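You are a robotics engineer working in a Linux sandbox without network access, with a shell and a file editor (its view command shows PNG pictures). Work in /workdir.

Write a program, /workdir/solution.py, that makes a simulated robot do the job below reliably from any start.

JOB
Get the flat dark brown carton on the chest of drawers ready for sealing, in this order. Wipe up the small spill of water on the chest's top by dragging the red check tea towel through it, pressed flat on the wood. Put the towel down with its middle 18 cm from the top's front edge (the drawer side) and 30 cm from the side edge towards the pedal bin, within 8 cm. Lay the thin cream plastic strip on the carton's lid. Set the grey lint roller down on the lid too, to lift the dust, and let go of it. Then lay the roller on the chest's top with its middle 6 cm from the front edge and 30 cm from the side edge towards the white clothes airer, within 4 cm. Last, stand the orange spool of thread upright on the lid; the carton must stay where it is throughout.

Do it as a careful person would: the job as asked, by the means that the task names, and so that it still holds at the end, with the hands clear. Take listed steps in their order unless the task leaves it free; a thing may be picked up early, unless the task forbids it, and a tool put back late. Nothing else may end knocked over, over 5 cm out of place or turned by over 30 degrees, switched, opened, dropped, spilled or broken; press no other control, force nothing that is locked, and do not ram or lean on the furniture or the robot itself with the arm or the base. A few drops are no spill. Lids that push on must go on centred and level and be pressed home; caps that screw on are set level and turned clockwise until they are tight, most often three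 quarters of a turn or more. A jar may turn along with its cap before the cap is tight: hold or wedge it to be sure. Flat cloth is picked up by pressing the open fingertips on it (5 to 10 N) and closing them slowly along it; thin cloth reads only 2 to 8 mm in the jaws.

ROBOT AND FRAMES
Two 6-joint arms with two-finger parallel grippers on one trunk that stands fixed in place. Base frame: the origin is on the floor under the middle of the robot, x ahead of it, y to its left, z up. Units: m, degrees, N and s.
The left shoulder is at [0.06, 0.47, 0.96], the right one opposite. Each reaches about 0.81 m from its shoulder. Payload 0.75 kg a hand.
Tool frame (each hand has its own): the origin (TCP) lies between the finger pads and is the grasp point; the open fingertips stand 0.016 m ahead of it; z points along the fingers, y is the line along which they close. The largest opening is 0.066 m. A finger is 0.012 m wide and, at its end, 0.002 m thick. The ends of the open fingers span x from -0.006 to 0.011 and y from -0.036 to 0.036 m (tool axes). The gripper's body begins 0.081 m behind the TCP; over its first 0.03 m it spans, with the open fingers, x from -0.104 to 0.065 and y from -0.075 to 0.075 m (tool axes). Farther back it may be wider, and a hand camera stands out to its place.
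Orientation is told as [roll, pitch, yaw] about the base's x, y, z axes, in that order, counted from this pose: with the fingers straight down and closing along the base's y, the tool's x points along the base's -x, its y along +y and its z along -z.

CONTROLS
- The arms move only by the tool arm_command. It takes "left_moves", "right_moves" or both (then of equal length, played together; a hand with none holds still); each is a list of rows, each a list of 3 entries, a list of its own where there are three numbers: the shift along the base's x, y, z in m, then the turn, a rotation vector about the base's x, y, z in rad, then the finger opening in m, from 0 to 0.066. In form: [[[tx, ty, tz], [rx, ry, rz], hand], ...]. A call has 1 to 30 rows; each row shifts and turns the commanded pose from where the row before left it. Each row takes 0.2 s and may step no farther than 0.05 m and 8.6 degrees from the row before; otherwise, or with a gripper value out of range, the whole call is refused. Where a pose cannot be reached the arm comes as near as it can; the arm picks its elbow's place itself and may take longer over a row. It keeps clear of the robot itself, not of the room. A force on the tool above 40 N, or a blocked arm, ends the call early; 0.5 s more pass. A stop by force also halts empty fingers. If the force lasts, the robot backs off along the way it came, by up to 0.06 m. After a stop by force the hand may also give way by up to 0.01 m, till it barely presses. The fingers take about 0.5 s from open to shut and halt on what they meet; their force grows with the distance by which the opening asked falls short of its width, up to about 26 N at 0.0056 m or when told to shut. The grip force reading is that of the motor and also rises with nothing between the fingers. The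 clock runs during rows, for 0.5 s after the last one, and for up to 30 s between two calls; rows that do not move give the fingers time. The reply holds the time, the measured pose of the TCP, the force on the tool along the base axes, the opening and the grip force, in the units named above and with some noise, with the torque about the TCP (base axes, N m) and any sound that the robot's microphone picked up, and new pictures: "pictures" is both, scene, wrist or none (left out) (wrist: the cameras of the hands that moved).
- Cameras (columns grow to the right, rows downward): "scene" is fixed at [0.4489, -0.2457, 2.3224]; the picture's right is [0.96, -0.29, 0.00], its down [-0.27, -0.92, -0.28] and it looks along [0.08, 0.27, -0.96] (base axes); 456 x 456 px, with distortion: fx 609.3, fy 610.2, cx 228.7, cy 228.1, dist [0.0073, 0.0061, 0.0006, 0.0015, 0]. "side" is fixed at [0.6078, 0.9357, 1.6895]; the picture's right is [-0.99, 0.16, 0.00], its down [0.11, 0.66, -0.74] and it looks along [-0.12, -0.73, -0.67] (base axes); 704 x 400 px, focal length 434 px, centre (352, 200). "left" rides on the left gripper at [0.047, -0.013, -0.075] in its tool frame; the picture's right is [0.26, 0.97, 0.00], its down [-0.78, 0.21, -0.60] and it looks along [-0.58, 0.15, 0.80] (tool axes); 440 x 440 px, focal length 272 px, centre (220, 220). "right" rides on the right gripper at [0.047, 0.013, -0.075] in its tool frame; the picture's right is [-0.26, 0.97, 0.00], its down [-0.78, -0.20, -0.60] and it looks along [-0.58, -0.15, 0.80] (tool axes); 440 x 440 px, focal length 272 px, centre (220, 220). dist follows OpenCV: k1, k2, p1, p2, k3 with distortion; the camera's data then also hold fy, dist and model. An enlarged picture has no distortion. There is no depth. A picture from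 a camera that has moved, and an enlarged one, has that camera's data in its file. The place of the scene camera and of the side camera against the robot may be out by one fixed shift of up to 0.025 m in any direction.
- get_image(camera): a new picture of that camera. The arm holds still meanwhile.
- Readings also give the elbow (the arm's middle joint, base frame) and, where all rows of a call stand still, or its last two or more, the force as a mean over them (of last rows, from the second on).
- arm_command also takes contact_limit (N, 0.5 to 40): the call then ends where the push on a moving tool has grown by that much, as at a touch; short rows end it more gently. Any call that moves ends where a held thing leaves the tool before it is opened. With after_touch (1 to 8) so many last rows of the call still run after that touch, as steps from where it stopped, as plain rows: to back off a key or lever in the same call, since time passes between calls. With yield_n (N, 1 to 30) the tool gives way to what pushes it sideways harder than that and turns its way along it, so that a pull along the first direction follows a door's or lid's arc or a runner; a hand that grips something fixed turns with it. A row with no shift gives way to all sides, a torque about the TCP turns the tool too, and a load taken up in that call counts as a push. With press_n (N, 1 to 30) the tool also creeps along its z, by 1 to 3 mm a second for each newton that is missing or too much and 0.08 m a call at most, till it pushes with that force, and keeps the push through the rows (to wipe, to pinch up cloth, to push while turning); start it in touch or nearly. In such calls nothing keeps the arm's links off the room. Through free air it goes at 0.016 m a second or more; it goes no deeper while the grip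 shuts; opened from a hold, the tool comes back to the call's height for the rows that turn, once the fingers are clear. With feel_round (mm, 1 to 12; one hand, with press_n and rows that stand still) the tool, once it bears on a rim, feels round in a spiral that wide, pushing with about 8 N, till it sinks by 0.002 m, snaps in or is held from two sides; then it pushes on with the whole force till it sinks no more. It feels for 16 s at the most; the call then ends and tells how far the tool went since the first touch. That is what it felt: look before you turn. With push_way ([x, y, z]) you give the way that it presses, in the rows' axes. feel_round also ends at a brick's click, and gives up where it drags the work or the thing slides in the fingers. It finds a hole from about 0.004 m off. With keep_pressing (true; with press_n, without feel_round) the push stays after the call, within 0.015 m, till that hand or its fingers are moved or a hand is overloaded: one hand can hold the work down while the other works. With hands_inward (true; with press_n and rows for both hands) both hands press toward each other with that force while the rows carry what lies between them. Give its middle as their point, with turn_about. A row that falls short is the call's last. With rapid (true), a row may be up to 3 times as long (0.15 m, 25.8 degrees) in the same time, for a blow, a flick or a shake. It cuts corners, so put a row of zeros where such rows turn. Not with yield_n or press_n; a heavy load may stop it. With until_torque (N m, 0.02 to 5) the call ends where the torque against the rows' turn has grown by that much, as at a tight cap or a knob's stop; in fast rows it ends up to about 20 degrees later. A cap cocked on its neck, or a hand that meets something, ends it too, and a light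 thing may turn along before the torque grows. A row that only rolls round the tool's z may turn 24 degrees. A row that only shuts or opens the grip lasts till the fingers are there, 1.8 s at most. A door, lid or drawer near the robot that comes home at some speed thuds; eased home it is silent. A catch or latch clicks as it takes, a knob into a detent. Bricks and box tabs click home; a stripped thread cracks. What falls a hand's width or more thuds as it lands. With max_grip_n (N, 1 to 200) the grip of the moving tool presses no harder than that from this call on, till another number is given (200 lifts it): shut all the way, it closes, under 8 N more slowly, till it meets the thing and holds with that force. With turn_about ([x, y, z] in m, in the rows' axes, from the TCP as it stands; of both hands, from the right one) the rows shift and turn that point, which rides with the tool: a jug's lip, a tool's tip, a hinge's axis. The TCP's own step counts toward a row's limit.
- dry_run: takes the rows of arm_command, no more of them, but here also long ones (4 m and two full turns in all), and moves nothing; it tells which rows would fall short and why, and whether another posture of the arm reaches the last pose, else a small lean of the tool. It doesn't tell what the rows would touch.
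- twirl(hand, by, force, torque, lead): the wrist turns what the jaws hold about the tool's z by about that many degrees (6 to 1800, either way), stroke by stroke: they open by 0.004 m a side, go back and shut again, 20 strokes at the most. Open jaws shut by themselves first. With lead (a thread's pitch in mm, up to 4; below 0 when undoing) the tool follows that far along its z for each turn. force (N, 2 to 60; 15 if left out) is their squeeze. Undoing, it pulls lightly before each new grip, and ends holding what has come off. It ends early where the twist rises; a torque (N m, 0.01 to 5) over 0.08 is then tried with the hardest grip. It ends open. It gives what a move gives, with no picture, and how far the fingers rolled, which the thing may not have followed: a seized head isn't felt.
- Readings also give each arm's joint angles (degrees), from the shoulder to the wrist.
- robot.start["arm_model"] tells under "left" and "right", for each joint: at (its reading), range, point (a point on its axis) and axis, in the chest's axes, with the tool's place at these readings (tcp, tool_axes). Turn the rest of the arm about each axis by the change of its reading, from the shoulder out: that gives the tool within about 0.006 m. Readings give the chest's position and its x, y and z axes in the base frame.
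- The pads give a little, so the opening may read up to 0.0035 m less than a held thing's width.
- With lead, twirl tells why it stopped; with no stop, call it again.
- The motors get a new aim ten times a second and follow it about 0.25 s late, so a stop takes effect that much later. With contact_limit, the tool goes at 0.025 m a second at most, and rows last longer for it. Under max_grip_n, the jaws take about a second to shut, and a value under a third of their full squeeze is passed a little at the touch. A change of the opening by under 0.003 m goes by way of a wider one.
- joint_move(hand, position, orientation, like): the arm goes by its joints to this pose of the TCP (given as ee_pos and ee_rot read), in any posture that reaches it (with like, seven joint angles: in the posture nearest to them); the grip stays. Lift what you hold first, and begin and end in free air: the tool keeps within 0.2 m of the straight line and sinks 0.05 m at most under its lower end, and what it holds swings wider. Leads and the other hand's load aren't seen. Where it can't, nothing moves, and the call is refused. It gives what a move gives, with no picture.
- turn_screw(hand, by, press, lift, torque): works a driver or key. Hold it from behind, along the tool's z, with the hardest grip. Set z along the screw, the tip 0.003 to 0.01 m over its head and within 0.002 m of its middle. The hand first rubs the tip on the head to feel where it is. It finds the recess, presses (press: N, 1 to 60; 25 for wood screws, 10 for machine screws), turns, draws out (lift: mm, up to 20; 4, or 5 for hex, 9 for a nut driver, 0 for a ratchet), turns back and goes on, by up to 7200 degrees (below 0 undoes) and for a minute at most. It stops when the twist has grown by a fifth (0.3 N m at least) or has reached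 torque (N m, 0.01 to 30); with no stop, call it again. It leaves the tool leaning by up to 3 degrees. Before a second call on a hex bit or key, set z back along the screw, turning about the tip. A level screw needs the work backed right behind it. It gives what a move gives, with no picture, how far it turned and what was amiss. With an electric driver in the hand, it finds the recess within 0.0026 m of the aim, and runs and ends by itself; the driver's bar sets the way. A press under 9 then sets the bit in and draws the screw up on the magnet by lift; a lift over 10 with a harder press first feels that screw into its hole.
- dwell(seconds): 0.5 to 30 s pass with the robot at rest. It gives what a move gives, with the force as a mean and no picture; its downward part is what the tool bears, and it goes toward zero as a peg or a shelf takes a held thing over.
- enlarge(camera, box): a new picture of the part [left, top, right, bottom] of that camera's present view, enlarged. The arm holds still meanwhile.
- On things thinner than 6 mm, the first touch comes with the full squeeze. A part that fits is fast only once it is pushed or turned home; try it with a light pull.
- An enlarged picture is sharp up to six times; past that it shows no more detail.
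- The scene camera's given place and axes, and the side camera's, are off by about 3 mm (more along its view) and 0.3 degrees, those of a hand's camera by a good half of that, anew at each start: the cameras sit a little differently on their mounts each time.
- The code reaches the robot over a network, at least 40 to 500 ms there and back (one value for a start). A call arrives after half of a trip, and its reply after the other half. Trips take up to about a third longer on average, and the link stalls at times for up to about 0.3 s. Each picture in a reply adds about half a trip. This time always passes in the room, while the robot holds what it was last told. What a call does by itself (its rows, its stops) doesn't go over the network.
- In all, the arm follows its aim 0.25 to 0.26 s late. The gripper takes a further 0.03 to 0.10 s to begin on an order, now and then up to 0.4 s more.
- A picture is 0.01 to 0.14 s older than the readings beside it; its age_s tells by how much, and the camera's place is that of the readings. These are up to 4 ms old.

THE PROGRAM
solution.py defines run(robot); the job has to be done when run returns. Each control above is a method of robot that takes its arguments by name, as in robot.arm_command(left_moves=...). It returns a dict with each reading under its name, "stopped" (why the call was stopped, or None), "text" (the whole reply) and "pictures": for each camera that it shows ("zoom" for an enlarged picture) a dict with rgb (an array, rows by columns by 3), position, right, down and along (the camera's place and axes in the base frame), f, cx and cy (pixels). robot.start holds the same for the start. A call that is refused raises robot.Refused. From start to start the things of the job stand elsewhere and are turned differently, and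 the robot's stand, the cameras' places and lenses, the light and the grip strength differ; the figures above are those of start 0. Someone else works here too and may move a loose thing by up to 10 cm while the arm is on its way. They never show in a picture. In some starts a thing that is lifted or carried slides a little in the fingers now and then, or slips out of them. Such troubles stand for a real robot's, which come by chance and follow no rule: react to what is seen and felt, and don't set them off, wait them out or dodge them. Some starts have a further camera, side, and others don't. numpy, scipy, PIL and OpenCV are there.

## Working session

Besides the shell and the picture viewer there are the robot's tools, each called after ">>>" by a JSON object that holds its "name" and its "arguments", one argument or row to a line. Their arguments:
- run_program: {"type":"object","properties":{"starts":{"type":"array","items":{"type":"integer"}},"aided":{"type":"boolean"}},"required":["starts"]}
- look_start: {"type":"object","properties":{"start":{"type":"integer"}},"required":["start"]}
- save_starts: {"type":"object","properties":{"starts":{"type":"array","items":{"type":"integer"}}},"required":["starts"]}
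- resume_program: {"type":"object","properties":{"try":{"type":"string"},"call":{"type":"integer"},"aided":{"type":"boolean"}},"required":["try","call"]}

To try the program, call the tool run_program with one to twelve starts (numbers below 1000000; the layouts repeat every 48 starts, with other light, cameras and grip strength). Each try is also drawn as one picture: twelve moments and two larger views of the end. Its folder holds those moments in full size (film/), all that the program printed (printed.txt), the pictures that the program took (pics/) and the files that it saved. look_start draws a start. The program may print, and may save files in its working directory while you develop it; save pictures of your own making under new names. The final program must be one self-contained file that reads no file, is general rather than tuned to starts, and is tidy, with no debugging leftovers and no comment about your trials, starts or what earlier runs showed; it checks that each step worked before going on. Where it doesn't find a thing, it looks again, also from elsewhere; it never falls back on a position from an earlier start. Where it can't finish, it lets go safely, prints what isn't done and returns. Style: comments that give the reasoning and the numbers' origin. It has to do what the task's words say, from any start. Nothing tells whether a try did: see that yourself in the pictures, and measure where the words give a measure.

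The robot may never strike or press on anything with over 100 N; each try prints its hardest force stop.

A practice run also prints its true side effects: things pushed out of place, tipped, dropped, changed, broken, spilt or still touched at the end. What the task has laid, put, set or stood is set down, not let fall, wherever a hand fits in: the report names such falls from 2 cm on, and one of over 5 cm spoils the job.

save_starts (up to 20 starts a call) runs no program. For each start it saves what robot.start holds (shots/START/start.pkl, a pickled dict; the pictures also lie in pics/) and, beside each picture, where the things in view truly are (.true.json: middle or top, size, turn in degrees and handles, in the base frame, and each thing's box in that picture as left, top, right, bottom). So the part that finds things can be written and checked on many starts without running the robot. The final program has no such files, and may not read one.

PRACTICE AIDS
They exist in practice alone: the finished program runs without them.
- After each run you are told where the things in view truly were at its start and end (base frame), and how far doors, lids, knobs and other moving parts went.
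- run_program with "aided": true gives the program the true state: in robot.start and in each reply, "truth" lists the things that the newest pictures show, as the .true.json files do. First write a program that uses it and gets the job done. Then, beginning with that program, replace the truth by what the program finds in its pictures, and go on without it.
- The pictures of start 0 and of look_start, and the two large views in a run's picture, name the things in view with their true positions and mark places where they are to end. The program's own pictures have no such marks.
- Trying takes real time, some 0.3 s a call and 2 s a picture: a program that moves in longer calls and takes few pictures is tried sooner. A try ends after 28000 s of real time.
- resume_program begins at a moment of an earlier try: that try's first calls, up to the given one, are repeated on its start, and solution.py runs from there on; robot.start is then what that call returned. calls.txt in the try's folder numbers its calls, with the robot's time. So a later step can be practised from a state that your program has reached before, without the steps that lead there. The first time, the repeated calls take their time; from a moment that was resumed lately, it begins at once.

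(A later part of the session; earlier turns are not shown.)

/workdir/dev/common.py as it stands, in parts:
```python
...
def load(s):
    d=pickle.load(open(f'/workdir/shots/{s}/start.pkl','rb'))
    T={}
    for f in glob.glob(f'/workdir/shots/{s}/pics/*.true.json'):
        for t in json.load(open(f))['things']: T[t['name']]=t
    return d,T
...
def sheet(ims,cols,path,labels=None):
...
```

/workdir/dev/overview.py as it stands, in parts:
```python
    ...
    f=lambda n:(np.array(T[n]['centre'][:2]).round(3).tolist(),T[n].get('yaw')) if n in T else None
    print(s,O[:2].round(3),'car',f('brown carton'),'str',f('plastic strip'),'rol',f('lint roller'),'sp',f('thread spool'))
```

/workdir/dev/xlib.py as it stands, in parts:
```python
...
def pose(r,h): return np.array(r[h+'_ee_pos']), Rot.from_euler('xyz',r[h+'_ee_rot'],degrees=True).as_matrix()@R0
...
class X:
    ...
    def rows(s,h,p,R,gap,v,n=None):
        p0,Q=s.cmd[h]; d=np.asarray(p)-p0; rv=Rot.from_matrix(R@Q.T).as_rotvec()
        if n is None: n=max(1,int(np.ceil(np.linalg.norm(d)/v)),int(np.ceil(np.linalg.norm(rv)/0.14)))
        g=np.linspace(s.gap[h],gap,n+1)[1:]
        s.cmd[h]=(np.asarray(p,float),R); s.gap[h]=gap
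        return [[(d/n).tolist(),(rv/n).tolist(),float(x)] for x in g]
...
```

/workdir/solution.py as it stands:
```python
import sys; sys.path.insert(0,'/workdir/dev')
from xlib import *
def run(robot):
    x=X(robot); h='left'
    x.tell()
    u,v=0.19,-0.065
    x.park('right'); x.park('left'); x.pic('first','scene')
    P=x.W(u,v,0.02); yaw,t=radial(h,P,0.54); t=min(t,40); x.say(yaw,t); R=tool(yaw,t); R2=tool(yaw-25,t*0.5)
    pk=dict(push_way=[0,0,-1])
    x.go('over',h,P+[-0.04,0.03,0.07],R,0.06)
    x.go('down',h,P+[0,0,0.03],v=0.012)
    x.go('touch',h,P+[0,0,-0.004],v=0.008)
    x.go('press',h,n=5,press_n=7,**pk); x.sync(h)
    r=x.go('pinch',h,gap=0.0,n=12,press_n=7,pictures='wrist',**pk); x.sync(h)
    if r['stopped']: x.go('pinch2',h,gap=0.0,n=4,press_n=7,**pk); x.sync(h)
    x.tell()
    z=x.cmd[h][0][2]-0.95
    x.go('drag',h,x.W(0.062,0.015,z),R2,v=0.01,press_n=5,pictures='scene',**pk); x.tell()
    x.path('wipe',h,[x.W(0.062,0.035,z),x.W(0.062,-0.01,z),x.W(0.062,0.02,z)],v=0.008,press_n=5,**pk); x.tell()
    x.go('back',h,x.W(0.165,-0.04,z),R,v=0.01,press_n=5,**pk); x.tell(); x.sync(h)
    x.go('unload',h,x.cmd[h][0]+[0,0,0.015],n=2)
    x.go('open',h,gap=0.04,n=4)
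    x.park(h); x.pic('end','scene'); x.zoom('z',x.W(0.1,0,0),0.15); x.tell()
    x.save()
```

View /workdir/v/side.png

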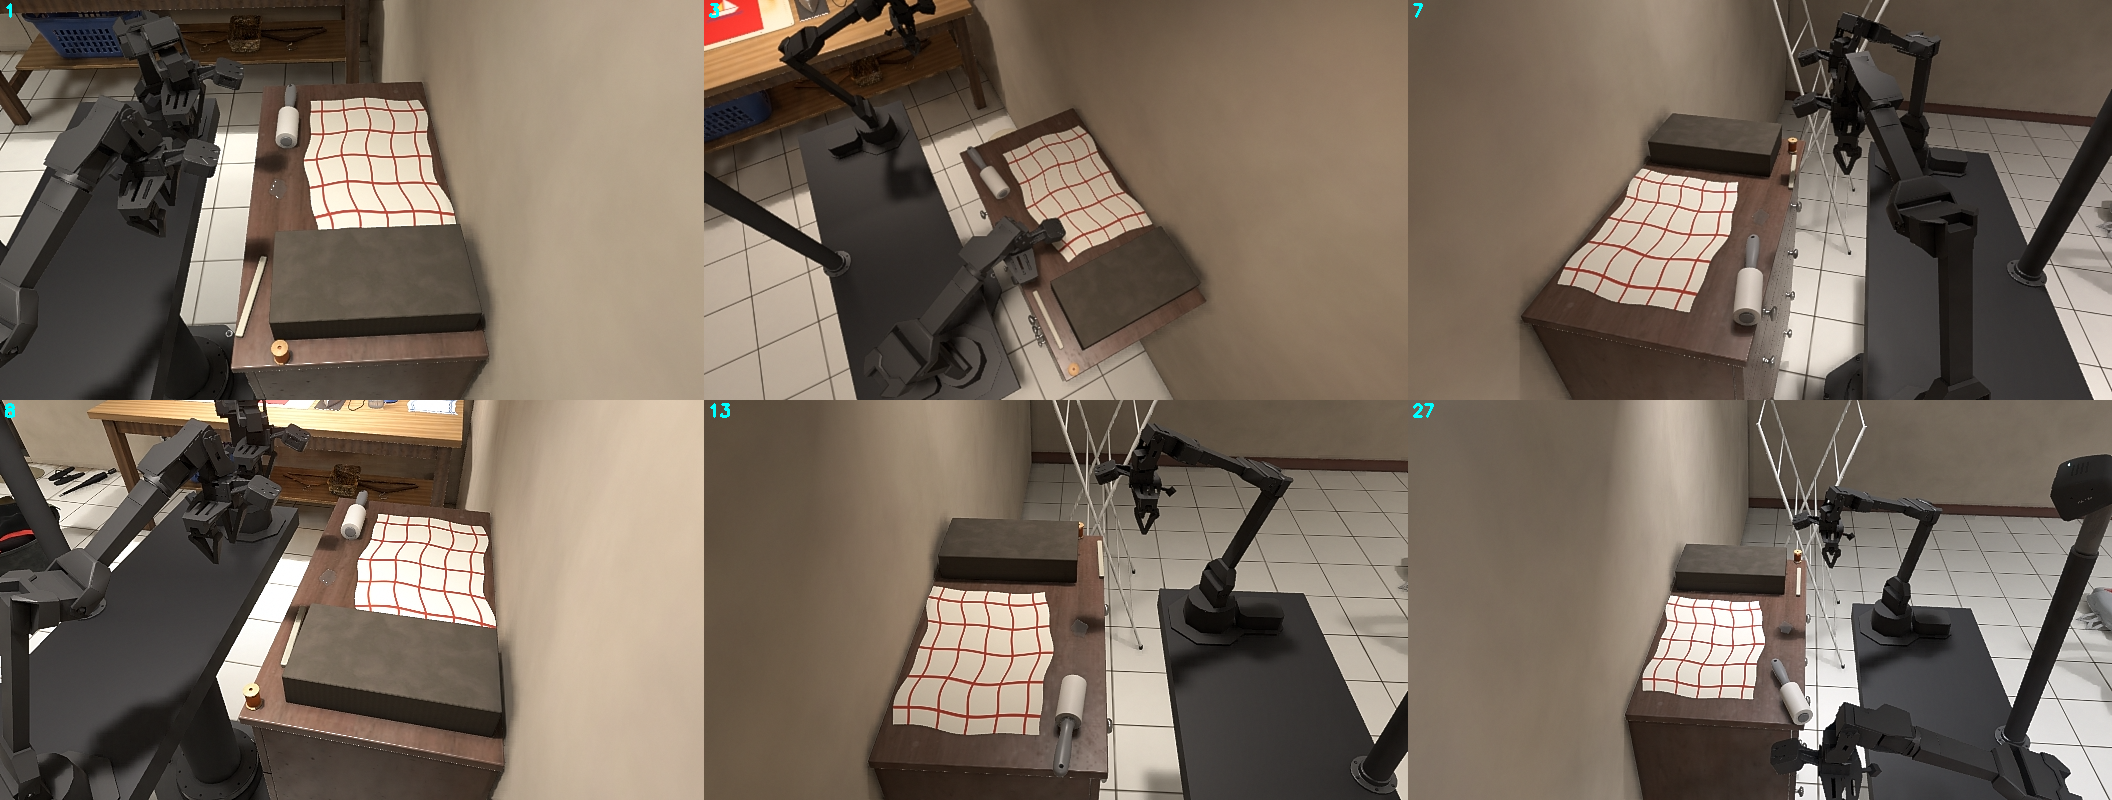

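```bash
mkdir -p /workdir/dev/src; cd /workdir/dev; cat > src/10_head.py <<'E'
"""Gets the carton on the chest of drawers ready for sealing.

All places are in the base frame as the scene camera sees it. That camera may be shifted, and the
hands are not quite where their motors say, so each hand first finds its true pose in this frame
by looking at the towel's check pattern. The hand camera has a last look before every grasp, and
the scene camera checks every step. Units: m, degrees, N.
"""
from dataclasses import dataclass

import cv2
import numpy as np
from scipy import ndimage, optimize
from scipy.spatial.transform import Rotation

# ------------------------------------------------------------------ the things and the job
# Sizes are those of the things themselves, measured on rectified pictures.
TOP = 0.95                                 # height of the chest's top
CHEST = np.array([0.446, 0.80])            # its depth and width; the wall is right behind it
CARTON = np.array([0.36, 0.19, 0.075])
LID = TOP + CARTON[2]

# From the job: (from the front edge, to the left of the top's middle). The pedal bin stands on the
# left and the airer on the right, so 0.30 m from their side edges is 0.10 m off the middle.
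TOWEL_GOAL, TOWEL_WITHIN = np.array([0.18, CHEST[1] / 2 - 0.30]), 0.08
ROLLER_GOAL, ROLLER_WITHIN = np.array([0.06, 0.30 - CHEST[1] / 2]), 0.04

UP = np.array([0.0, 0.0, 1.0])


class GiveUp(Exception):
    """The job cannot be finished; the text says why."""


def turn_z(yaw):
    """Rotation matrix (or a stack of them) about the vertical."""
    return Rotation.from_rotvec(np.radians(yaw)[..., None] * UP).as_matrix()


def unit(v):
    return v / np.linalg.norm(v, axis=-1, keepdims=True)


def grid(*axes):
    """All combinations of the axes' values, one per row."""
    return np.stack(np.meshgrid(*axes, indexing="ij"), -1).reshape(-1, len(axes))


def steps(half, step):
    """Values from -half to half, with 0 among them."""
    count = round(half / step)
    return np.arange(-count, count + 1) * step


def ramp(x, low, high):
    """0 at low, 1 at high, straight between them."""
    return np.clip((x - low) / (high - low), 0, 1)


@dataclass
class Pose:
    """A place and a set of axes (columns). Both may be stacks."""
    p: np.ndarray
    R: np.ndarray

    def __matmul__(self, other):
        return Pose(self.p + (self.R @ other.p[..., None])[..., 0], self.R @ other.R)

    def __getitem__(self, index):
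        return Pose(self.p[index], self.R[index])

    def inverse(self):
        back = np.swapaxes(self.R, -1, -2)
        return Pose(-(back @ self.p[..., None])[..., 0], back)

    def world(self, points):
        return points @ np.swapaxes(self.R, -1, -2) + (self.p[..., None, :] if np.ndim(points) > 1 else self.p)

    def local(self, points):
        return (points - self.p) @ self.R

    def shifted(self, by):
        return Pose(self.p + by, self.R)

    def twisted(self, twist):
        """Turned about its own origin by twist[:3] (rad) and shifted by twist[3:]."""
        return Pose(self.p + twist[3:], Rotation.from_rotvec(twist[:3]).as_matrix() @ self.R)

    @property
    def yaw(self):
        return np.degrees(np.arctan2(self.R[..., 1, 0], self.R[..., 0, 0]))


def flat(x, y, z, yaw):
    """The pose (or poses) of something that lies level."""
    return Pose(np.stack(np.broadcast_arrays(x, y, z), -1).astype(float), turn_z(np.asarray(yaw, float)))

E
cat > src/20_view.py <<'E'

# ------------------------------------------------------------------ pictures
LIGHT, RED, WARM = 0, 1, 2


class View:
    """One picture with its camera.

    Colours are logarithms, so that a camera's gain and cast are mere offsets: LIGHT is green,
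    RED is red + blue - 2 green, WARM is red - blue. RED hardly changes with shadow or glare: it
    is 0.09 higher on the wood and over 0.25 higher on the towel's lines than on anything pale.
    """

    def __init__(self, picture, move=None):
        self.camera = Pose(np.array(picture["position"], float),
                           np.array([picture[k] for k in ("right", "down", "along")], float).T)
        if move is not None:
            self.camera = move @ self.camera
        self.focal = np.array([picture["f"], picture.get("fy") or picture["f"]])
        self.centre = np.array([picture["cx"], picture["cy"]]) - 0.5
        self.dist = picture.get("dist")
        # The blur and the 6 grey levels keep the grain of dark pixels from ruling the logarithm.
        r, g, b = cv2.split(np.log(cv2.GaussianBlur(picture["rgb"].astype(np.float32), (0, 0), 0.7) + 6))
        self.colour = np.dstack([g, r + b - 2 * g, r - b])
        self.shape = g.shape

    def pixels(self, points):
        d = self.camera.local(points)
        x, y = np.moveaxis(d[..., :2] / np.maximum(d[..., 2:], 0.01), -1, 0)
        if self.dist is not None:
            k1, k2, p1, p2, k3 = self.dist
            rr = x * x + y * y
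            k = 1 + rr * (k1 + rr * (k2 + rr * k3))
            x, y = (x * k + 2 * p1 * x * y + p2 * (rr + 2 * x * x),
                    y * k + 2 * p2 * x * y + p1 * (rr + 2 * y * y))
        return np.stack([x, y], -1) * self.focal + self.centre

    def sample(self, image, points):
        """The values that an image of this view has at points in space; 0 outside the picture."""
        return read(image, self.pixels(points))


def read(image, pixels):
    """Bilinear samples of an image at an array of (column, row)."""
    at = pixels.reshape(-1, 2).astype(np.float32)
    # cv2.remap takes less than 32767 places a side, so they are folded into rows.
    folded = np.resize(at, (len(at) // 1024 + 1, 1024, 2))
    values = cv2.remap(np.asarray(image, np.float32), folded, None, cv2.INTER_LINEAR)
    return values.reshape((-1,) + image.shape[2:])[:len(at)].reshape(pixels.shape[:-1] + image.shape[2:])


def blur(image, sigma):
    return cv2.GaussianBlur(np.asarray(image, np.float32), (0, 0), sigma)


def disc(radius):
    return cv2.getStructuringElement(cv2.MORPH_ELLIPSE, (2 * int(round(radius)) + 1,) * 2)


def grow(mask, radius):
    return cv2.dilate(mask.astype(np.uint8), disc(radius)) > 0


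def biggest(mask):
    labels, count = ndimage.label(mask)
    return labels == 1 + np.argmax(np.bincount(labels.ravel(), minlength=2)[1:])


class Sheet:
    """A grid of square cells over a level rectangle, given in the axes of a pose."""

    def __init__(self, frame, low, high, cell):
        self.frame, self.low, self.cell = frame, np.array(low, float), cell
        along, across = (np.arange(a, b + cell / 2, cell) for a, b in zip(low, high))
        self.flat = grid(along, across).reshape(len(along), len(across), 2)

    def points(self, height):
        return self.frame.world(np.dstack([self.flat, np.full(self.flat.shape[:2], height - self.frame.p[2])]))

    def sample(self, image, points):
        return read(image, (self.frame.local(points)[..., 1::-1] - self.low[::-1]) / self.cell)


def rectangle_rim(size, count):
    """Points round a level rectangle about the origin, and their outward normals."""
    points, normals = [], []
    for normal in ([1, 0], [-1, 0], [0, 1], [0, -1]):
        along = np.linspace(-0.48, 0.48, count)[:, None] * np.abs(normal[::-1])
        points.append((np.array(normal) / 2 + along) * size[:2])
        normals.append(np.tile(normal, (count, 1)))
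    return (np.pad(np.vstack(a).astype(float), ((0, 0), (0, 1))) for a in (points, normals))


def find_chest(picture):
    """The chest's frame (origin at the middle of the top's front edge, x to the back, y to the left)
    and the move that puts the scene camera at its true height above the top. None if not seen."""
    view = View(picture)
    wood = ramp(view.colour[..., RED] - np.median(view.colour[..., RED]), -0.1, 0.15)
    rim, normal = rectangle_rim(CHEST, 50)

    def contrast(guess, width):
        top = flat(guess[..., 0], guess[..., 1], TOP + guess[..., 2], guess[..., 3])
        return np.mean(view.sample(wood, top.world(rim - width * normal))
                       - view.sample(wood, top.world(rim + width * normal)), -1)

    # The robot faces the chest from within reach; the search narrows with the width of the probe.
    guesses = grid(0.6 + steps(0.25, 0.015), steps(0.7, 0.015), [0], steps(10, 5))
    best = guesses[np.argmax(contrast(guesses, 0.02))]
    for width in (0.012, 0.006, 0.003, 0.002):
        guesses = best + grid(*[steps(width * 1.5, width / 2)] * 2, steps(width * 2, width), steps(200 * width, 100 * width))
        best = guesses[np.argmax(contrast(guesses, width))]
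    if contrast(best, 0.004) < 0.1:
        return None
    middle = flat(best[0], best[1], TOP, best[3])
    return middle.shifted(-middle.R[:, 0] * CHEST[0] / 2), flat(0, 0, -best[2], 0)

E
cat > build.py <<'E'
"""Concatenates src/ into a program. build.py dev|final [out]"""
import sys,glob,re
def text(dev):
    t=''.join(open(f).read() for f in sorted(glob.glob('/workdir/dev/src/*.py')))
    if not dev: t=''.join(l for l in t.splitlines(True) if '#DBG' not in l)
    return t
def module():
    import types; m=types.ModuleType('S'); sys.modules['S']=m; m.dbg=lambda *a,**k:None; exec(compile(text(True),'S','exec'),m.__dict__); open('/workdir/dev/S','w').write(text(True)); return m
if __name__=='__main__':
    dev=sys.argv[1]!='final'; t=text(dev)
    if dev: t+='\n'+open('/workdir/dev/tail_%s.py'%sys.argv[1]).read()
    open(sys.argv[2] if len(sys.argv)>2 else '/workdir/solution.py','w').write(t)
E
cat > t_chest.py <<'E'
from common import *; import build,time; S=build.module()
sh=pickle.load(open('shifts.pkl','rb'))
for s in range(36):
    d,T=load(s); t=time.time(); r=S.find_chest(d['pictures']['scene'])
    if r is None: print(s,'none'); continue
    c,mv=r; O=np.array(T['chest of drawers top']['top'])-[0.223,0,0]
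    print(s,((c.p-O+sh[s])[:2]*1000).round(1),round(c.yaw,2),'dz',(mv.p[2]*1000).round(1),(sh[s][2]*1000).round(1),round(time.time()-t,2))
E
python t_chest.py
```

```text
0 [ 0.6 -0.1] 0.0 dz 6.0 7.5 2.55
1 [ 2.3 -0.6] 0.3 dz 11.0 11.0 2.57
2 [ 1.9 -0.3] 0.0 dz 12.0 12.6 1.87
3 [ 1.3 -0.3] 0.1 dz -1.0 1.9 2.12
4 [ 2.2 -0.5] 0.2 dz 6.0 6.6 2.52
5 [1.  0.8] -0.2 dz 11.0 10.2 2.3
6 [1.4 1.2] -0.3 dz 8.0 8.9 2.38
7 [ 1.1 -0.6] 0.2 dz -0.0 1.6 2.35
8 [-0.3 -1.5] -0.3 dz -6.0 5.0 2.18
9 [ 0.8 -0.4] 0.0 dz 8.0 9.5 2.2
10 [ 0.7 -0.4] 0.0 dz -0.0 2.2 2.16
11 [ 1.  -0.6] 0.0 dz -0.0 3.1 1.98
12 [ 1.2 -0.2] -0.2 dz -9.0 -5.0 2.12
13 [ 1.9 -2.1] 0.5 dz 3.0 5.0 2.1
14 [ 1.9 -0.3] 0.2 dz 14.0 13.8 2.08
15 [ 2.1 -1.7] 0.3 dz 8.0 9.3 1.87
16 [1.8 0.1] 0.0 dz 5.0 5.5 2.06
17 [0.9 0.1] -0.1 dz -0.0 0.6 2.07
18 [ 1.9 -7.5] 0.0 dz -2.0 10.7 1.99
19 [ 1.4 -1. ] 0.2 dz 6.0 7.4 2.18
20 [0.3 0.9] -0.3 dz 6.0 6.7 2.09
21 [ 1.7 -1.5] 0.2 dz 9.0 10.2 2.22
22 [-0.7  1.7] -0.4 dz 2.0 2.6 2.84
23 [-0.1  0.3] -0.3 dz 12.0 13.1 2.35
24 [ 0.4 -0.1] 0.0 dz 14.0 14.5 1.97
25 [ 0.7 -4.6] -0.1 dz 5.0 11.2 1.99
26 [ 0.5 -0.2] 0.0 dz 7.0 7.0 1.64
27 [ 1.1 -0.3] 0.0 dz 6.0 6.7 1.77
28 [ 1.1 -0.7] 0.0 dz 5.0 6.1 1.85
29 [ 0.5 -1.6] 0.3 dz 8.0 8.7 1.63
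30 [ 1.5 -1.6] 0.3 dz 6.0 6.5 1.6
31 [ 0.3 -0.1] 0.0 dz 6.0 7.1 1.52
32 [ 0.9 -0.2] -0.1 dz -2.0 0.6 1.79
33 [ 1.4 -4. ] 0.3 dz -8.0 9.2 1.66
34 [ 1.4 -1.6] 0.3 dz -10.0 -4.9 2.22
35 [-0.1 -1.4] -0.1 dz -8.0 -5.3 2.29
```

```bash
cd /workdir/dev; python - <<'E'
from common import *
ims=[];L=[]
for s in [1,29,3,7]:
    log=pickle.load(open(f'../runs/005_start{s}/log.pkl','rb'))
    P=[(h,r['pictures'][h]['rgb']) for t,r in log if t=='pose' for h in r['pictures']]
    for h,i in P[::5][:6]: ims.append(cv2.resize(i,(300,300),interpolation=cv2.INTER_AREA)); L.append(f'{s}{h[0]} {int(i.mean())}')
    print(s,[(h[0],int(i.mean()),int(np.percentile(i[...,1],90))) for h,i in P])
sheet(ims,6,'../v/h.png',L)
E
```

```text
1 [('l', 91, 197), ('l', 99, 209), ('l', 106, 216), ('l', 96, 204), ('l', 96, 218), ('l', 96, 205), ('l', 92, 177), ('l', 100, 190), ('l', 96, 205), ('l', 92, 209), ('l', 77, 145), ('l', 79, 148), ('l', 94, 199), ('r', 89, 210), ('r', 95, 214), ('r', 78, 174), ('r', 91, 151), ('r', 82, 187), ('r', 75, 129), ('r', 76, 173), ('r', 84, 157), ('r', 89, 206), ('r', 72, 119), ('r', 78, 183), ('r', 82, 189)]
29 [('l', 80, 183), ('l', 87, 191), ('l', 103, 218), ('l', 95, 209), ('l', 76, 179), ('l', 90, 211), ('l', 100, 195), ('l', 101, 194), ('l', 87, 194), ('l', 74, 193), ('l', 96, 190), ('l', 113, 223), ('l', 102, 218), ('r', 84, 204), ('r', 73, 184), ('r', 76, 177), ('r', 68, 165), ('r', 78, 188), ('r', 78, 185), ('r', 66, 170), ('r', 80, 202), ('r', 79, 187), ('r', 68, 171), ('r', 67, 158), ('r', 76, 130), ('r', 71, 172)]
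3 [('l', 106, 207), ('l', 95, 188), ('l', 97, 198), ('l', 94, 192), ('l', 100, 186), ('l', 99, 189), ('l', 83, 168), ('l', 84, 147), ('l', 97, 201), ('l', 91, 203), ('l', 91, 190), ('l', 92, 189), ('l', 96, 187), ('r', 91, 210), ('r', 84, 192), ('r', 75, 190), ('r', 76, 187), ('r', 74, 166), ('r', 85, 198), ('r', 94, 207), ('r', 98, 213), ('r', 94, 215), ('r', 89, 194), ('r', 75, 167), ('r', 73, 167), ('r', 85, 198)]
7 [('l', 73, 150), ('l', 78, 167), ('l', 75, 164), ('l', 69, 156), ('l', 70, 143), ('l', 78, 155), ('l', 85, 159), ('l', 80, 151), ('l', 77, 168), ('l', 83, 165), ('l', 91, 168), ('l', 87, 165), ('l', 99, 185), ('r', 88, 208), ('r', 89, 208), ('r', 80, 190), ('r', 86, 213), ('r', 87, 163), ('r', 93, 205), ('r', 81, 166), ('r', 84, 133), ('r', 84, 185), ('r', 83, 137), ('r', 80, 175), ('r', 83, 141), ('r', 91, 213)]
```

View /workdir/v/h.png

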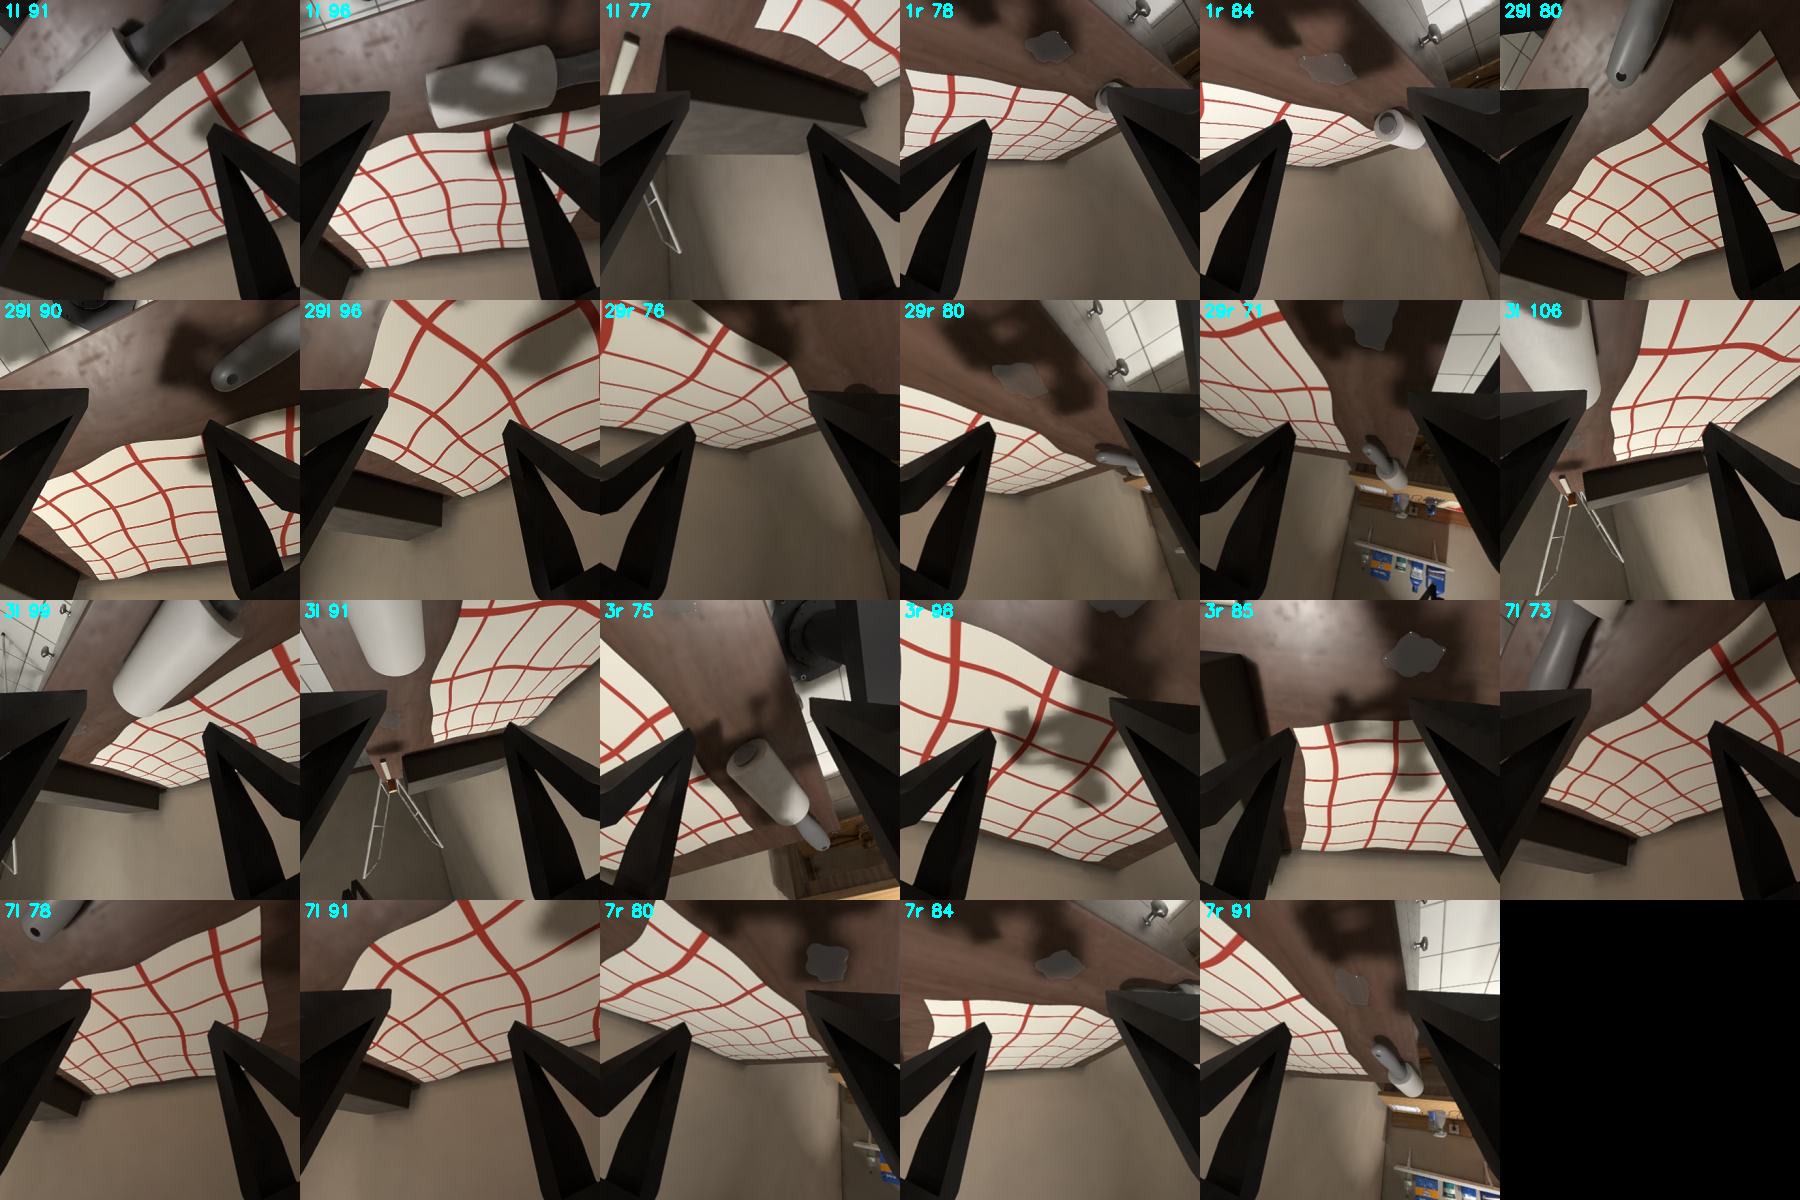

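```bash
cd /workdir/dev; cat > src/30_things.py <<'E'

# ------------------------------------------------------------------ finding the things
def box(length, width, height):
    return grid(*[(-size / 2, size / 2) for size in (length, width, height)])


def rod(start, end, radius):
    """Corners of a cylinder along x."""
    angle = np.radians(np.arange(0, 360, 22.5))
    return np.array([[x, radius * np.cos(a), radius * np.sin(a)] for x in (start, end) for a in angle])


@dataclass
class Part:
    """A convex piece of a thing."""
    corners: np.ndarray
    tint: tuple      # the mix of LIGHT, RED and WARM in which it stands out from wood, lid and floor
    colour: tuple    # its usual colour against the towel's white
    spread: tuple    # how far light and shade take it from that


@dataclass(eq=False)
class Kind:
    """A thing's shape, with x along its length, and the ways in which it can rest."""
    name: str
    parts: list
    rests: list      # (height of its middle, its tilt about y, the yaws that look different)
    width: float = 0.0       # between the jaws
    holds: tuple = ()        # (x of the grasp, its cost), best first

    def resting(self, rest, x, y, floor, yaw):
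        height, tilt, _ = self.rests[rest]
        return flat(x, y, floor + height, yaw) @ Pose(np.zeros(3), Rotation.from_euler("y", tilt, True).as_matrix())


STRIP = Kind("strip", [Part(box(0.17, 0.014, 0.012), (1, -4, 0), (0.1, 0, -0.03), (0.6, 0.06, 0.2))],
             [(0.006, 0, np.arange(0, 180, 4.0))], 0.014, ((0, 0), (0.02, 0.4), (-0.02, 0.4)))
# The roller's weight is in its head, so its handle hovers level. It is held by the handle, near the head.
ROLLER = Kind("roller", [Part(rod(0.003, 0.104, 0.0255), (1, -4, -1), (-0.1, 0, -0.06), (0.7, 0.06, 0.2)),
                         Part(rod(-0.108, 0.0, 0.0135), (0, -4, -3), (-0.6, 0.02, -0.12), (0.6, 0.06, 0.16))],
              [(0.0255, 0, np.arange(0, 360, 6.0))], 0.026, ((-0.035, 0), (-0.05, 0.5)))
SPOOL = Kind("spool", [Part(rod(-0.0215, 0.0215, 0.0135), (0.6, -4, 0.8), (-0.2, -0.2, 1.0), (1.2, 0.5, 0.9))],
             [(0.0215, -90, np.zeros(1)), (0.014, 0, np.arange(0, 180, 15.0))], 0.026, ((0, 0),))
BOX = Kind("carton", [Part(box(*CARTON[:2], 0) + UP * CARTON[2] / 2, None, (-0.85, 0, 0.06), (0.5, 0.05, 0.15))],
           [(CARTON[2] / 2, 0, np.arange(0, 180, 3.0))])


def outline(corners, eye, count=40):
    """Evenly spaced points on the outline that a convex piece shows to an eye, and their outward normals."""
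    middle = corners.mean(0)
    ray = unit(middle - eye)
    across = np.linalg.svd(ray[None])[2][1:]
    seen = (corners - eye) @ across.T / ((corners - eye) @ ray)[:, None]
    order = cv2.convexHull(seen.astype(np.float32), returnPoints=False)[:, 0]
    start, end = corners[order], corners[np.roll(order, -1)]
    length = np.linalg.norm(seen[np.roll(order, -1)] - seen[order], axis=1) + 1e-9
    at = np.interp((np.arange(count) + 0.5) / count * length.sum(), np.r_[0, np.cumsum(length)], np.arange(len(order) + 1))
    edge = at.astype(int)
    points = start[edge] + (at - edge)[:, None] * (end - start)[edge]
    normals = unit(np.cross((end - start)[edge], points - eye))
    return points, normals * np.sign(np.sum(normals * (points - middle), 1, keepdims=True))


def rim_score(view, kind, pose, shifts, width, hidden=None):
    """How well the thing's outline fits at pose + each shift: 1 where all of it is an edge of the right sense.

    Only differences of colour count, so this serves in any camera and light. Rim points that
    `hidden` (an image) covers are left out, but more than half must be seen for a full score.
    """
    total = seen = 0
    for part in kind.parts:
        points, normals = outline(pose.world(part.corners), view.camera.p, 80 if kind is BOX else 40)
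        inside, outside = (view.pixels(shifts[:, None] + points + side * width * normals) for side in (-1, 1))
        step = read(view.colour, inside) - read(view.colour, outside)
        # The lid is lighter than the wood in one place and darker in another: any change counts for it.
        step = np.linalg.norm(step * (1, 5, 2), axis=-1) if part.tint is None else step @ part.tint
        free = np.ones(view.shape) if hidden is None else ~hidden
        valid = (read(free, inside) > 0.99) & (read(free, outside) > 0.99)
        total = total + np.sum(np.tanh(step / 0.6) * valid, 1)
        seen = seen + valid.mean(1) / len(kind.parts)
    return total / (len(kind.parts) * len(points) * np.maximum(seen, 0.6))


def likeness(view, part, white):
    """An image that is near 1 where the part's colour shows."""
    return np.exp(-np.sum(((view.colour - white - part.colour) / part.spread) ** 2, -1) ** 2 / 2)


def colour_score(view, kind, pose, shifts, images):
    """The share of the thing's inside that has its colour."""
    score = 0
    for part, image in zip(kind.parts, images):
        corners = pose.world(part.corners)
        rim, middle = outline(corners, view.camera.p, 12)[0], corners.mean(0)
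        inner = np.vstack([middle + share * (rim - middle) for share in (0.25, 0.65)])
        score = score + view.sample(image, shifts[:, None] + inner).mean(1) / len(images)
    return score


def refine(view, kind, pose, reach, turn, hidden=None):
    """The best fit within about `reach` and `turn` degrees of pose, and its score."""
    pixel = np.linalg.norm(pose.p - view.camera.p) / view.focal[0]
    length = np.linalg.norm(kind.parts[0].corners[:, :2], axis=1).max()
    step = 0.003
    while True:
        shifts = grid(steps(reach, step), steps(reach, step), [0])
        fine = np.degrees(step / length)
        turned = [pose.twisted(np.r_[np.radians(a) * UP, 0, 0, 0]) for a in steps(turn * (pose.R[2, 0] < 0.7), fine)]
        scores = np.array([rim_score(view, kind, t, shifts, max(step, 1.5 * pixel), hidden) for t in turned])
        which, where = np.unravel_index(np.argmax(scores), scores.shape)
        pose = turned[which].shifted(shifts[where])
        if step < 0.001:
            return pose, scores.max()
        reach, turn, step = step, fine, step / 2


def search(view, kind, white, places, hidden=None):
    """The best fit of a thing whose foot is at one of `places`: (pose, score from 0 to 1)."""
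    images = [likeness(view, part, white) for part in kind.parts]
    if hidden is not None:
        images = [image * ~hidden for image in images]
    best = []
    for rest, (height, _, yaws) in enumerate(kind.rests):
        # The middle of the thing lies on or right beside its first part, which rules out most places at once.
        middles = places + UP * (height + kind.parts[0].corners[:, 2].mean())
        spots = places[view.sample(cv2.dilate(images[0].astype(np.float32), disc(3)), middles) > 0.5]
        for yaw in yaws if len(spots) else ():
            pose = kind.resting(rest, *spots.mean(0), yaw)
            shifts = spots - spots.mean(0)
            colour = colour_score(view, kind, pose, shifts, images)
            keep = np.argsort(-colour)[:4000]
            score = colour[keep] * rim_score(view, kind, pose, shifts[keep], 0.008 if kind is BOX else 0.004, hidden)
            best.append((score.max(), pose.shifted(shifts[keep[np.argmax(score)]])))
    fits = [(None, 0.0)]
    for _, pose in sorted(best, key=lambda b: -b[0])[:4]:
        pose, score = refine(view, kind, pose, 0.009, 3, hidden)
        fits.append((pose, score * colour_score(view, kind, pose, np.zeros((1, 3)), images)[0]))
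    return max(fits, key=lambda fit: fit[1])


def covers(view, corners):
    """The pixels that a convex piece takes up."""
    hull = cv2.convexHull(np.round(view.pixels(corners)).astype(np.int32))
    return cv2.fillConvexPoly(np.zeros(view.shape, np.uint8), hull, 1) > 0


def redness(view):
    """An image that is near 1 on the towel's red lines: red pixels with a much lighter one close by."""
    light = view.colour[..., LIGHT]
    cloth = cv2.dilate(light, disc(6)) > np.percentile(light, 90) - 0.9
    return ramp(view.colour[..., RED] - np.median(view.colour[..., RED]), 0.13, 0.4) * cloth


def find_towel(view, sheet):
    """The cells of the sheet that the towel covers, and the colour of its white. None if not seen."""
    cells = sheet.points(TOP + 0.002)
    colour, lines = view.sample(view.colour, cells), view.sample(redness(view), cells) > 0.5
    # The lines are up to 0.08 m apart and end at the hem, so closing the gaps gives the cloth.
    pad = round(0.06 / sheet.cell)
    wide = np.pad(cv2.morphologyEx(lines.astype(np.uint8), cv2.MORPH_OPEN, np.ones((2, 2))), pad) > 0
    closed = ndimage.distance_transform_edt(ndimage.distance_transform_edt(~wide) < pad) > pad - 1
    core = biggest(closed[pad:-pad, pad:-pad])
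    plain = core & ~grow(lines, 0.006 / sheet.cell)
    if plain.sum() * sheet.cell ** 2 < 0.01:
        return None
    white = np.median(colour[plain], 0)
    pale = (colour[..., LIGHT] > white[LIGHT] - 0.45) & (colour[..., RED] < white[RED] + 0.04)
    cloth = grow(core, 0.02 / sheet.cell) & (pale | grow(lines, 1))
    return ndimage.binary_fill_holes(biggest(cloth | ndimage.binary_erosion(core, iterations=8))), white

E
cat > t_things.py <<'E'
from common import *; import build,time,sys; S=build.module()
sh=pickle.load(open('shifts.pkl','rb')); ims=[]; L=[]
for s in (range(36) if len(sys.argv)<2 else map(int,sys.argv[1:])):
    d,T=load(s); t=time.time(); O=np.array(T['chest of drawers top']['top'])-[0.223,0,0]
    v=S.View(d['pictures']['scene'],S.Pose(sh[s],np.eye(3))); ch=S.flat(*O,0)
    sheet_=S.Sheet(ch,(0,-0.4),(0.446,0.4),0.002)
    tw,white=S.find_towel(v,sheet_); c=sheet_.flat[tw].mean(0)
    out=f'{s:2d} tw {((c+O[:2]-T["red check tea towel"]["centre"][:2])*1000).round()} {tw.sum()*4e-6:.3f}'
    pl=S.Sheet(ch,(0,-0.4),(0.446,0.4),0.008).points(0.95).reshape(-1,3)
    res={}
    def rep(k,n,p,sc):
        global out
        res[k]=p
        if p is None: out+=f' | {k.name} none'; return
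        if n in T:
            e=(p.p-T[n]['centre'])*1000; a=(p.yaw-T[n]['yaw']+90)%180-90
            out+=f' | {k.name[:3]} {sc:.2f} {e[0]:5.1f} {e[1]:5.1f}'+(f' {a:4.1f}' if k is not S.SPOOL else ' up' if p.R[2,0]>.7 else ' LIE')
    car,sc=S.search(v,S.BOX,white,pl); rep(S.BOX,'brown carton',car,sc)
    pl=S.Sheet(ch,(0,-0.4),(0.446,0.4),0.004).points(0.95).reshape(-1,3)
    on=np.all(np.abs(car.local(pl)[:,:2])<S.CARTON[:2]/2,1); vis=v.sample(S.covers(v,car.world(S.box(*S.CARTON))),pl+[0,0,0.02])<0.5
    pl=np.vstack([pl[vis&~on],pl[on]+[0,0,0.075]])
    pl=pl[sheet_.sample(tw,pl)<0.5]
    for k,n in((S.ROLLER,'lint roller'),(S.STRIP,'plastic strip'),(S.SPOOL,'thread spool')): rep(k,n,*S.search(v,k,white,pl))
    print(out,round(time.time()-t,1))
    im=cv2.resize(d['pictures']['scene']['rgb'],None,fx=1,fy=1).copy()
    for k,p in res.items():
        if p is None: continue
        for part in k.parts: cv2.polylines(im,[np.round(v.pixels(S.outline(p.world(part.corners),v.camera.p,80)[0])).astype(np.int32)],True,(0,255,0),1)
    e=tw&~S.ndimage.binary_erosion(tw); q=np.round(v.pixels(sheet_.points(0.952)[e])).astype(int).clip(0,455); im[q[:,1],q[:,0]]=(0,0,255)
    ims.append(im); L.append(s)
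sheet(ims[:12],4,'../v/t.png',L)
E
python t_things.py
```

```text
Still running in the background as job /tmp/bash_jobs.1000/4c1897aa547e (pid 2083).
```

```bash
cat /tmp/bash_jobs.1000/4c1897aa547e/stdout /tmp/bash_jobs.1000/4c1897aa547e/stderr; top -bn1 | head -12
```

```text
top - 00:13:14 up  1:36,  0 users,  load average: 1.16, 1.03, 0.63
Tasks: 82 total, 2 running, 80 sleep, 0 d-sleep, 0 stopped, 0 zombie
%Cpu(s): 25.6 us,  7.0 sy,  0.0 ni, 37.2 id,  2.3 wa,  0.0 hi,  0.0 si, 27.9 st 
MiB Mem :   3984.8 total,   3638.3 free,    388.6 used,    164.2 buff/cache     
MiB Swap:      0.0 total,      0.0 free,      0.0 used.   3596.2 avail Mem 

  PID USER      PR  NI    VIRT    RES    SHR S  %CPU  %MEM     TIME+ COMMAND
 2087 agent     20   0  624792 150740  56924 R  61.8   3.7  10:15.17 python3.13
    1 root      10 -10   67688  13140  10040 S   4.8   0.3   0:20.25 process_a+
    2 root      20   0       0      0      0 S   0.0   0.0   0:00.00 kthreadd
    3 root      20   0       0      0      0 S   0.0   0.0   0:00.00 pool_work+
    4 root       0 -20       0      0      0 I   0.0   0.0   0:00.00 kworker/R+
```

```bash
kill -- -$(cat /tmp/bash_jobs.1000/4c1897aa547e/pid); cd /workdir/dev; python - <<'E'
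import re
p='src/20_view.py'; t=open(p).read()
a=t.index("        self.focal = np.array"); b=t.index("    def sample(self, image, points):")
t=t[:a]+'''        self.focal = picture["f"]
        self.lens = np.array([[self.focal, 0, picture["cx"] - 0.5],
                              [0, picture.get("fy") or self.focal, picture["cy"] - 0.5], [0, 0, 1]])
        rgb = picture["rgb"].astype(np.float32)
        if picture.get("dist") is not None:
            rgb = cv2.undistort(rgb, self.lens, np.array(picture["dist"], float))
        # The blur and the 6 grey levels keep the grain of dark pixels from ruling the logarithm.
        r, g, b = cv2.split(np.log(blur(rgb, 0.7) + 6))
        self.colour = np.dstack([g, r + b - 2 * g, r - b])
        self.shape = g.shape

    def pixels(self, points):
        matrix = self.lens @ self.camera.R.T
        matrix = np.c_[matrix, -matrix @ self.camera.p].astype(np.float32)
        seen = cv2.transform(np.asarray(points, np.float32).reshape(-1, 1, 3), matrix)
        return (seen[..., :2] / np.maximum(seen[..., 2:], 0.01)).reshape(np.shape(points)[:-1] + (2,))

'''+t[b:]
t=t.replace("guesses = grid(0.6 + steps(0.25, 0.015), steps(0.7, 0.015), [0], steps(10, 5))","guesses = grid(0.6 + steps(0.24, 0.02), steps(0.7, 0.02), [0], steps(6, 6))")
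t=t.replace("rectangle_rim(CHEST, 50)","rectangle_rim(CHEST, 40)")
open(p,'w').write(t)
p='src/30_things.py'; t=open(p).read()
t=t.replace('''    colour: tuple    # its usual colour against the towel's white
    spread: tuple    # how far light and shade take it from that
''','''    low: tuple       # the range of its colour in light and shade, against the towel's white
    high: tuple
''')
t=t.replace("(0.1, 0, -0.03), (0.6, 0.06, 0.2)","(-0.5, -0.08, -0.2), (1, 0.04, 0.15)")
t=t.replace("(-0.1, 0, -0.06), (0.7, 0.06, 0.2)","(-0.9, -0.06, -0.25), (0.5, 0.04, 0.06)")
t=t.replace("(-0.6, 0.02, -0.12), (0.6, 0.06, 0.16)","(-1.4, -0.04, -0.3), (-0.1, 0.06, 0.02)")
t=t.replace("(-0.2, -0.2, 1.0), (1.2, 0.5, 0.9)","(-2.5, -3, 0.15), (1, 0, 5)")
t=t.replace("(-0.85, 0, 0.06), (0.5, 0.05, 0.15)","(-1.5, -0.06, -0.08), (-0.4, 0.035, 0.2)")
t=t.replace('''    return np.exp(-np.sum(((view.colour - white - part.colour) / part.spread) ** 2, -1) ** 2 / 2)
''','''    within = np.minimum(view.colour - white - part.low, part.high - (view.colour - white))
    return np.prod(ramp(within / (0.2, 0.02, 0.05), -1, 1), -1).astype(np.float32)
''')
t=t.replace("view.focal[0]","view.focal").replace("images[0].astype(np.float32)","images[0]").replace("[:4000]","[:300]")
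t=t.replace('''    total = seen = 0
    for part''','''    total = seen = 0
    free = np.float32(np.ones(view.shape) if hidden is None else ~hidden)
    for part''').replace('''        free = np.ones(view.shape) if hidden is None else ~hidden
        valid''','''        valid''')
open(p,'w').write(t)
E
timeout 300 python -m cProfile -s tottime t_things.py 0 1 2 2>&1 | head -30
```

```text
 0 tw [1. 4.] 0.105 | car 0.62   0.3  -1.7  0.0 | rol 0.39   1.7  -1.2  1.4 | str 0.70  -0.8   2.8 -1.0 | spo 0.62  -1.2   0.8 up 4.7
 1 tw [4. 6.] 0.112 | car 0.75   0.2   0.3 -0.4 | rol 0.70  -1.2  -1.7 -0.6 | str 0.72  -3.5  -3.7  0.5 | spo 0.35  -8.5 -14.3 up 4.5
 2 tw [-2. -4.] 0.112 | car 0.70   0.7   0.0 -0.4 | rol 0.58  -1.0  -1.5 -0.0 | str 0.62  -2.5   0.0 -1.0 | spo 0.85  -4.0  -2.0 up 4.8
         1607506 function calls (1583395 primitive calls) in 16.462 seconds

   Ordered by: internal time

   ncalls  tottime  percall  cumtime  percall filename:lineno(function)
     7065    2.252    0.000    2.252    0.000 {remap}
     3951    1.971    0.000    2.868    0.001 S:126(pixels)
      582    1.422    0.002    5.373    0.009 S:300(colour_score)
     4698    0.853    0.000    2.021    0.000 S:284(<genexpr>)
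     1206    0.846    0.001    7.061    0.006 S:274(rim_score)
    21069    0.651    0.000    0.651    0.000 {method 'reduce' of 'numpy.ufunc' objects}
     2355    0.526    0.000    2.403    0.001 S:258(outline)
       14    0.481    0.034    0.481    0.034 {method 'encode' of 'ImagingEncoder' objects}
       15    0.365    0.024    0.549    0.037 S:294(likeness)
     6978    0.348    0.000    0.455    0.000 _index_tricks_impl.py:344(__getitem__)
     7065    0.342    0.000    0.481    0.000 fromnumeric.py:1533(resize)
    28614    0.328    0.000    0.328    0.000 {built-in method numpy.asarray}
     1211    0.273    0.000    0.279    0.000 numeric.py:171(ones)
    93/90    0.261    0.003    0.268    0.003 {built-in method _imp.create_dynamic}
9420/4710    0.244    0.000    0.348    0.000 numeric.py:1219(roll)
     3951    0.244    0.000    0.244    0.000 {transform}
    28110    0.232    0.000    0.232    0.000 {method 'astype' of 'numpy.ndarray' objects}
     2355    0.218    0.000    0.329    0.000 _linalg.py:1689(svd)
     1040    0.178    0.000    0.178    0.000 {method 'read' of '_io.BufferedReader' objects}
     7569    0.160    0.000    0.414    0.000 _linalg.py:2623(norm)
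     6561    0.154    0.000    0.508    0.000 _methods.py:117(_mean)
    18843    0.146    0.000    0.207    0.000 numeric.py:1420(normalize_axis_tuple)
```

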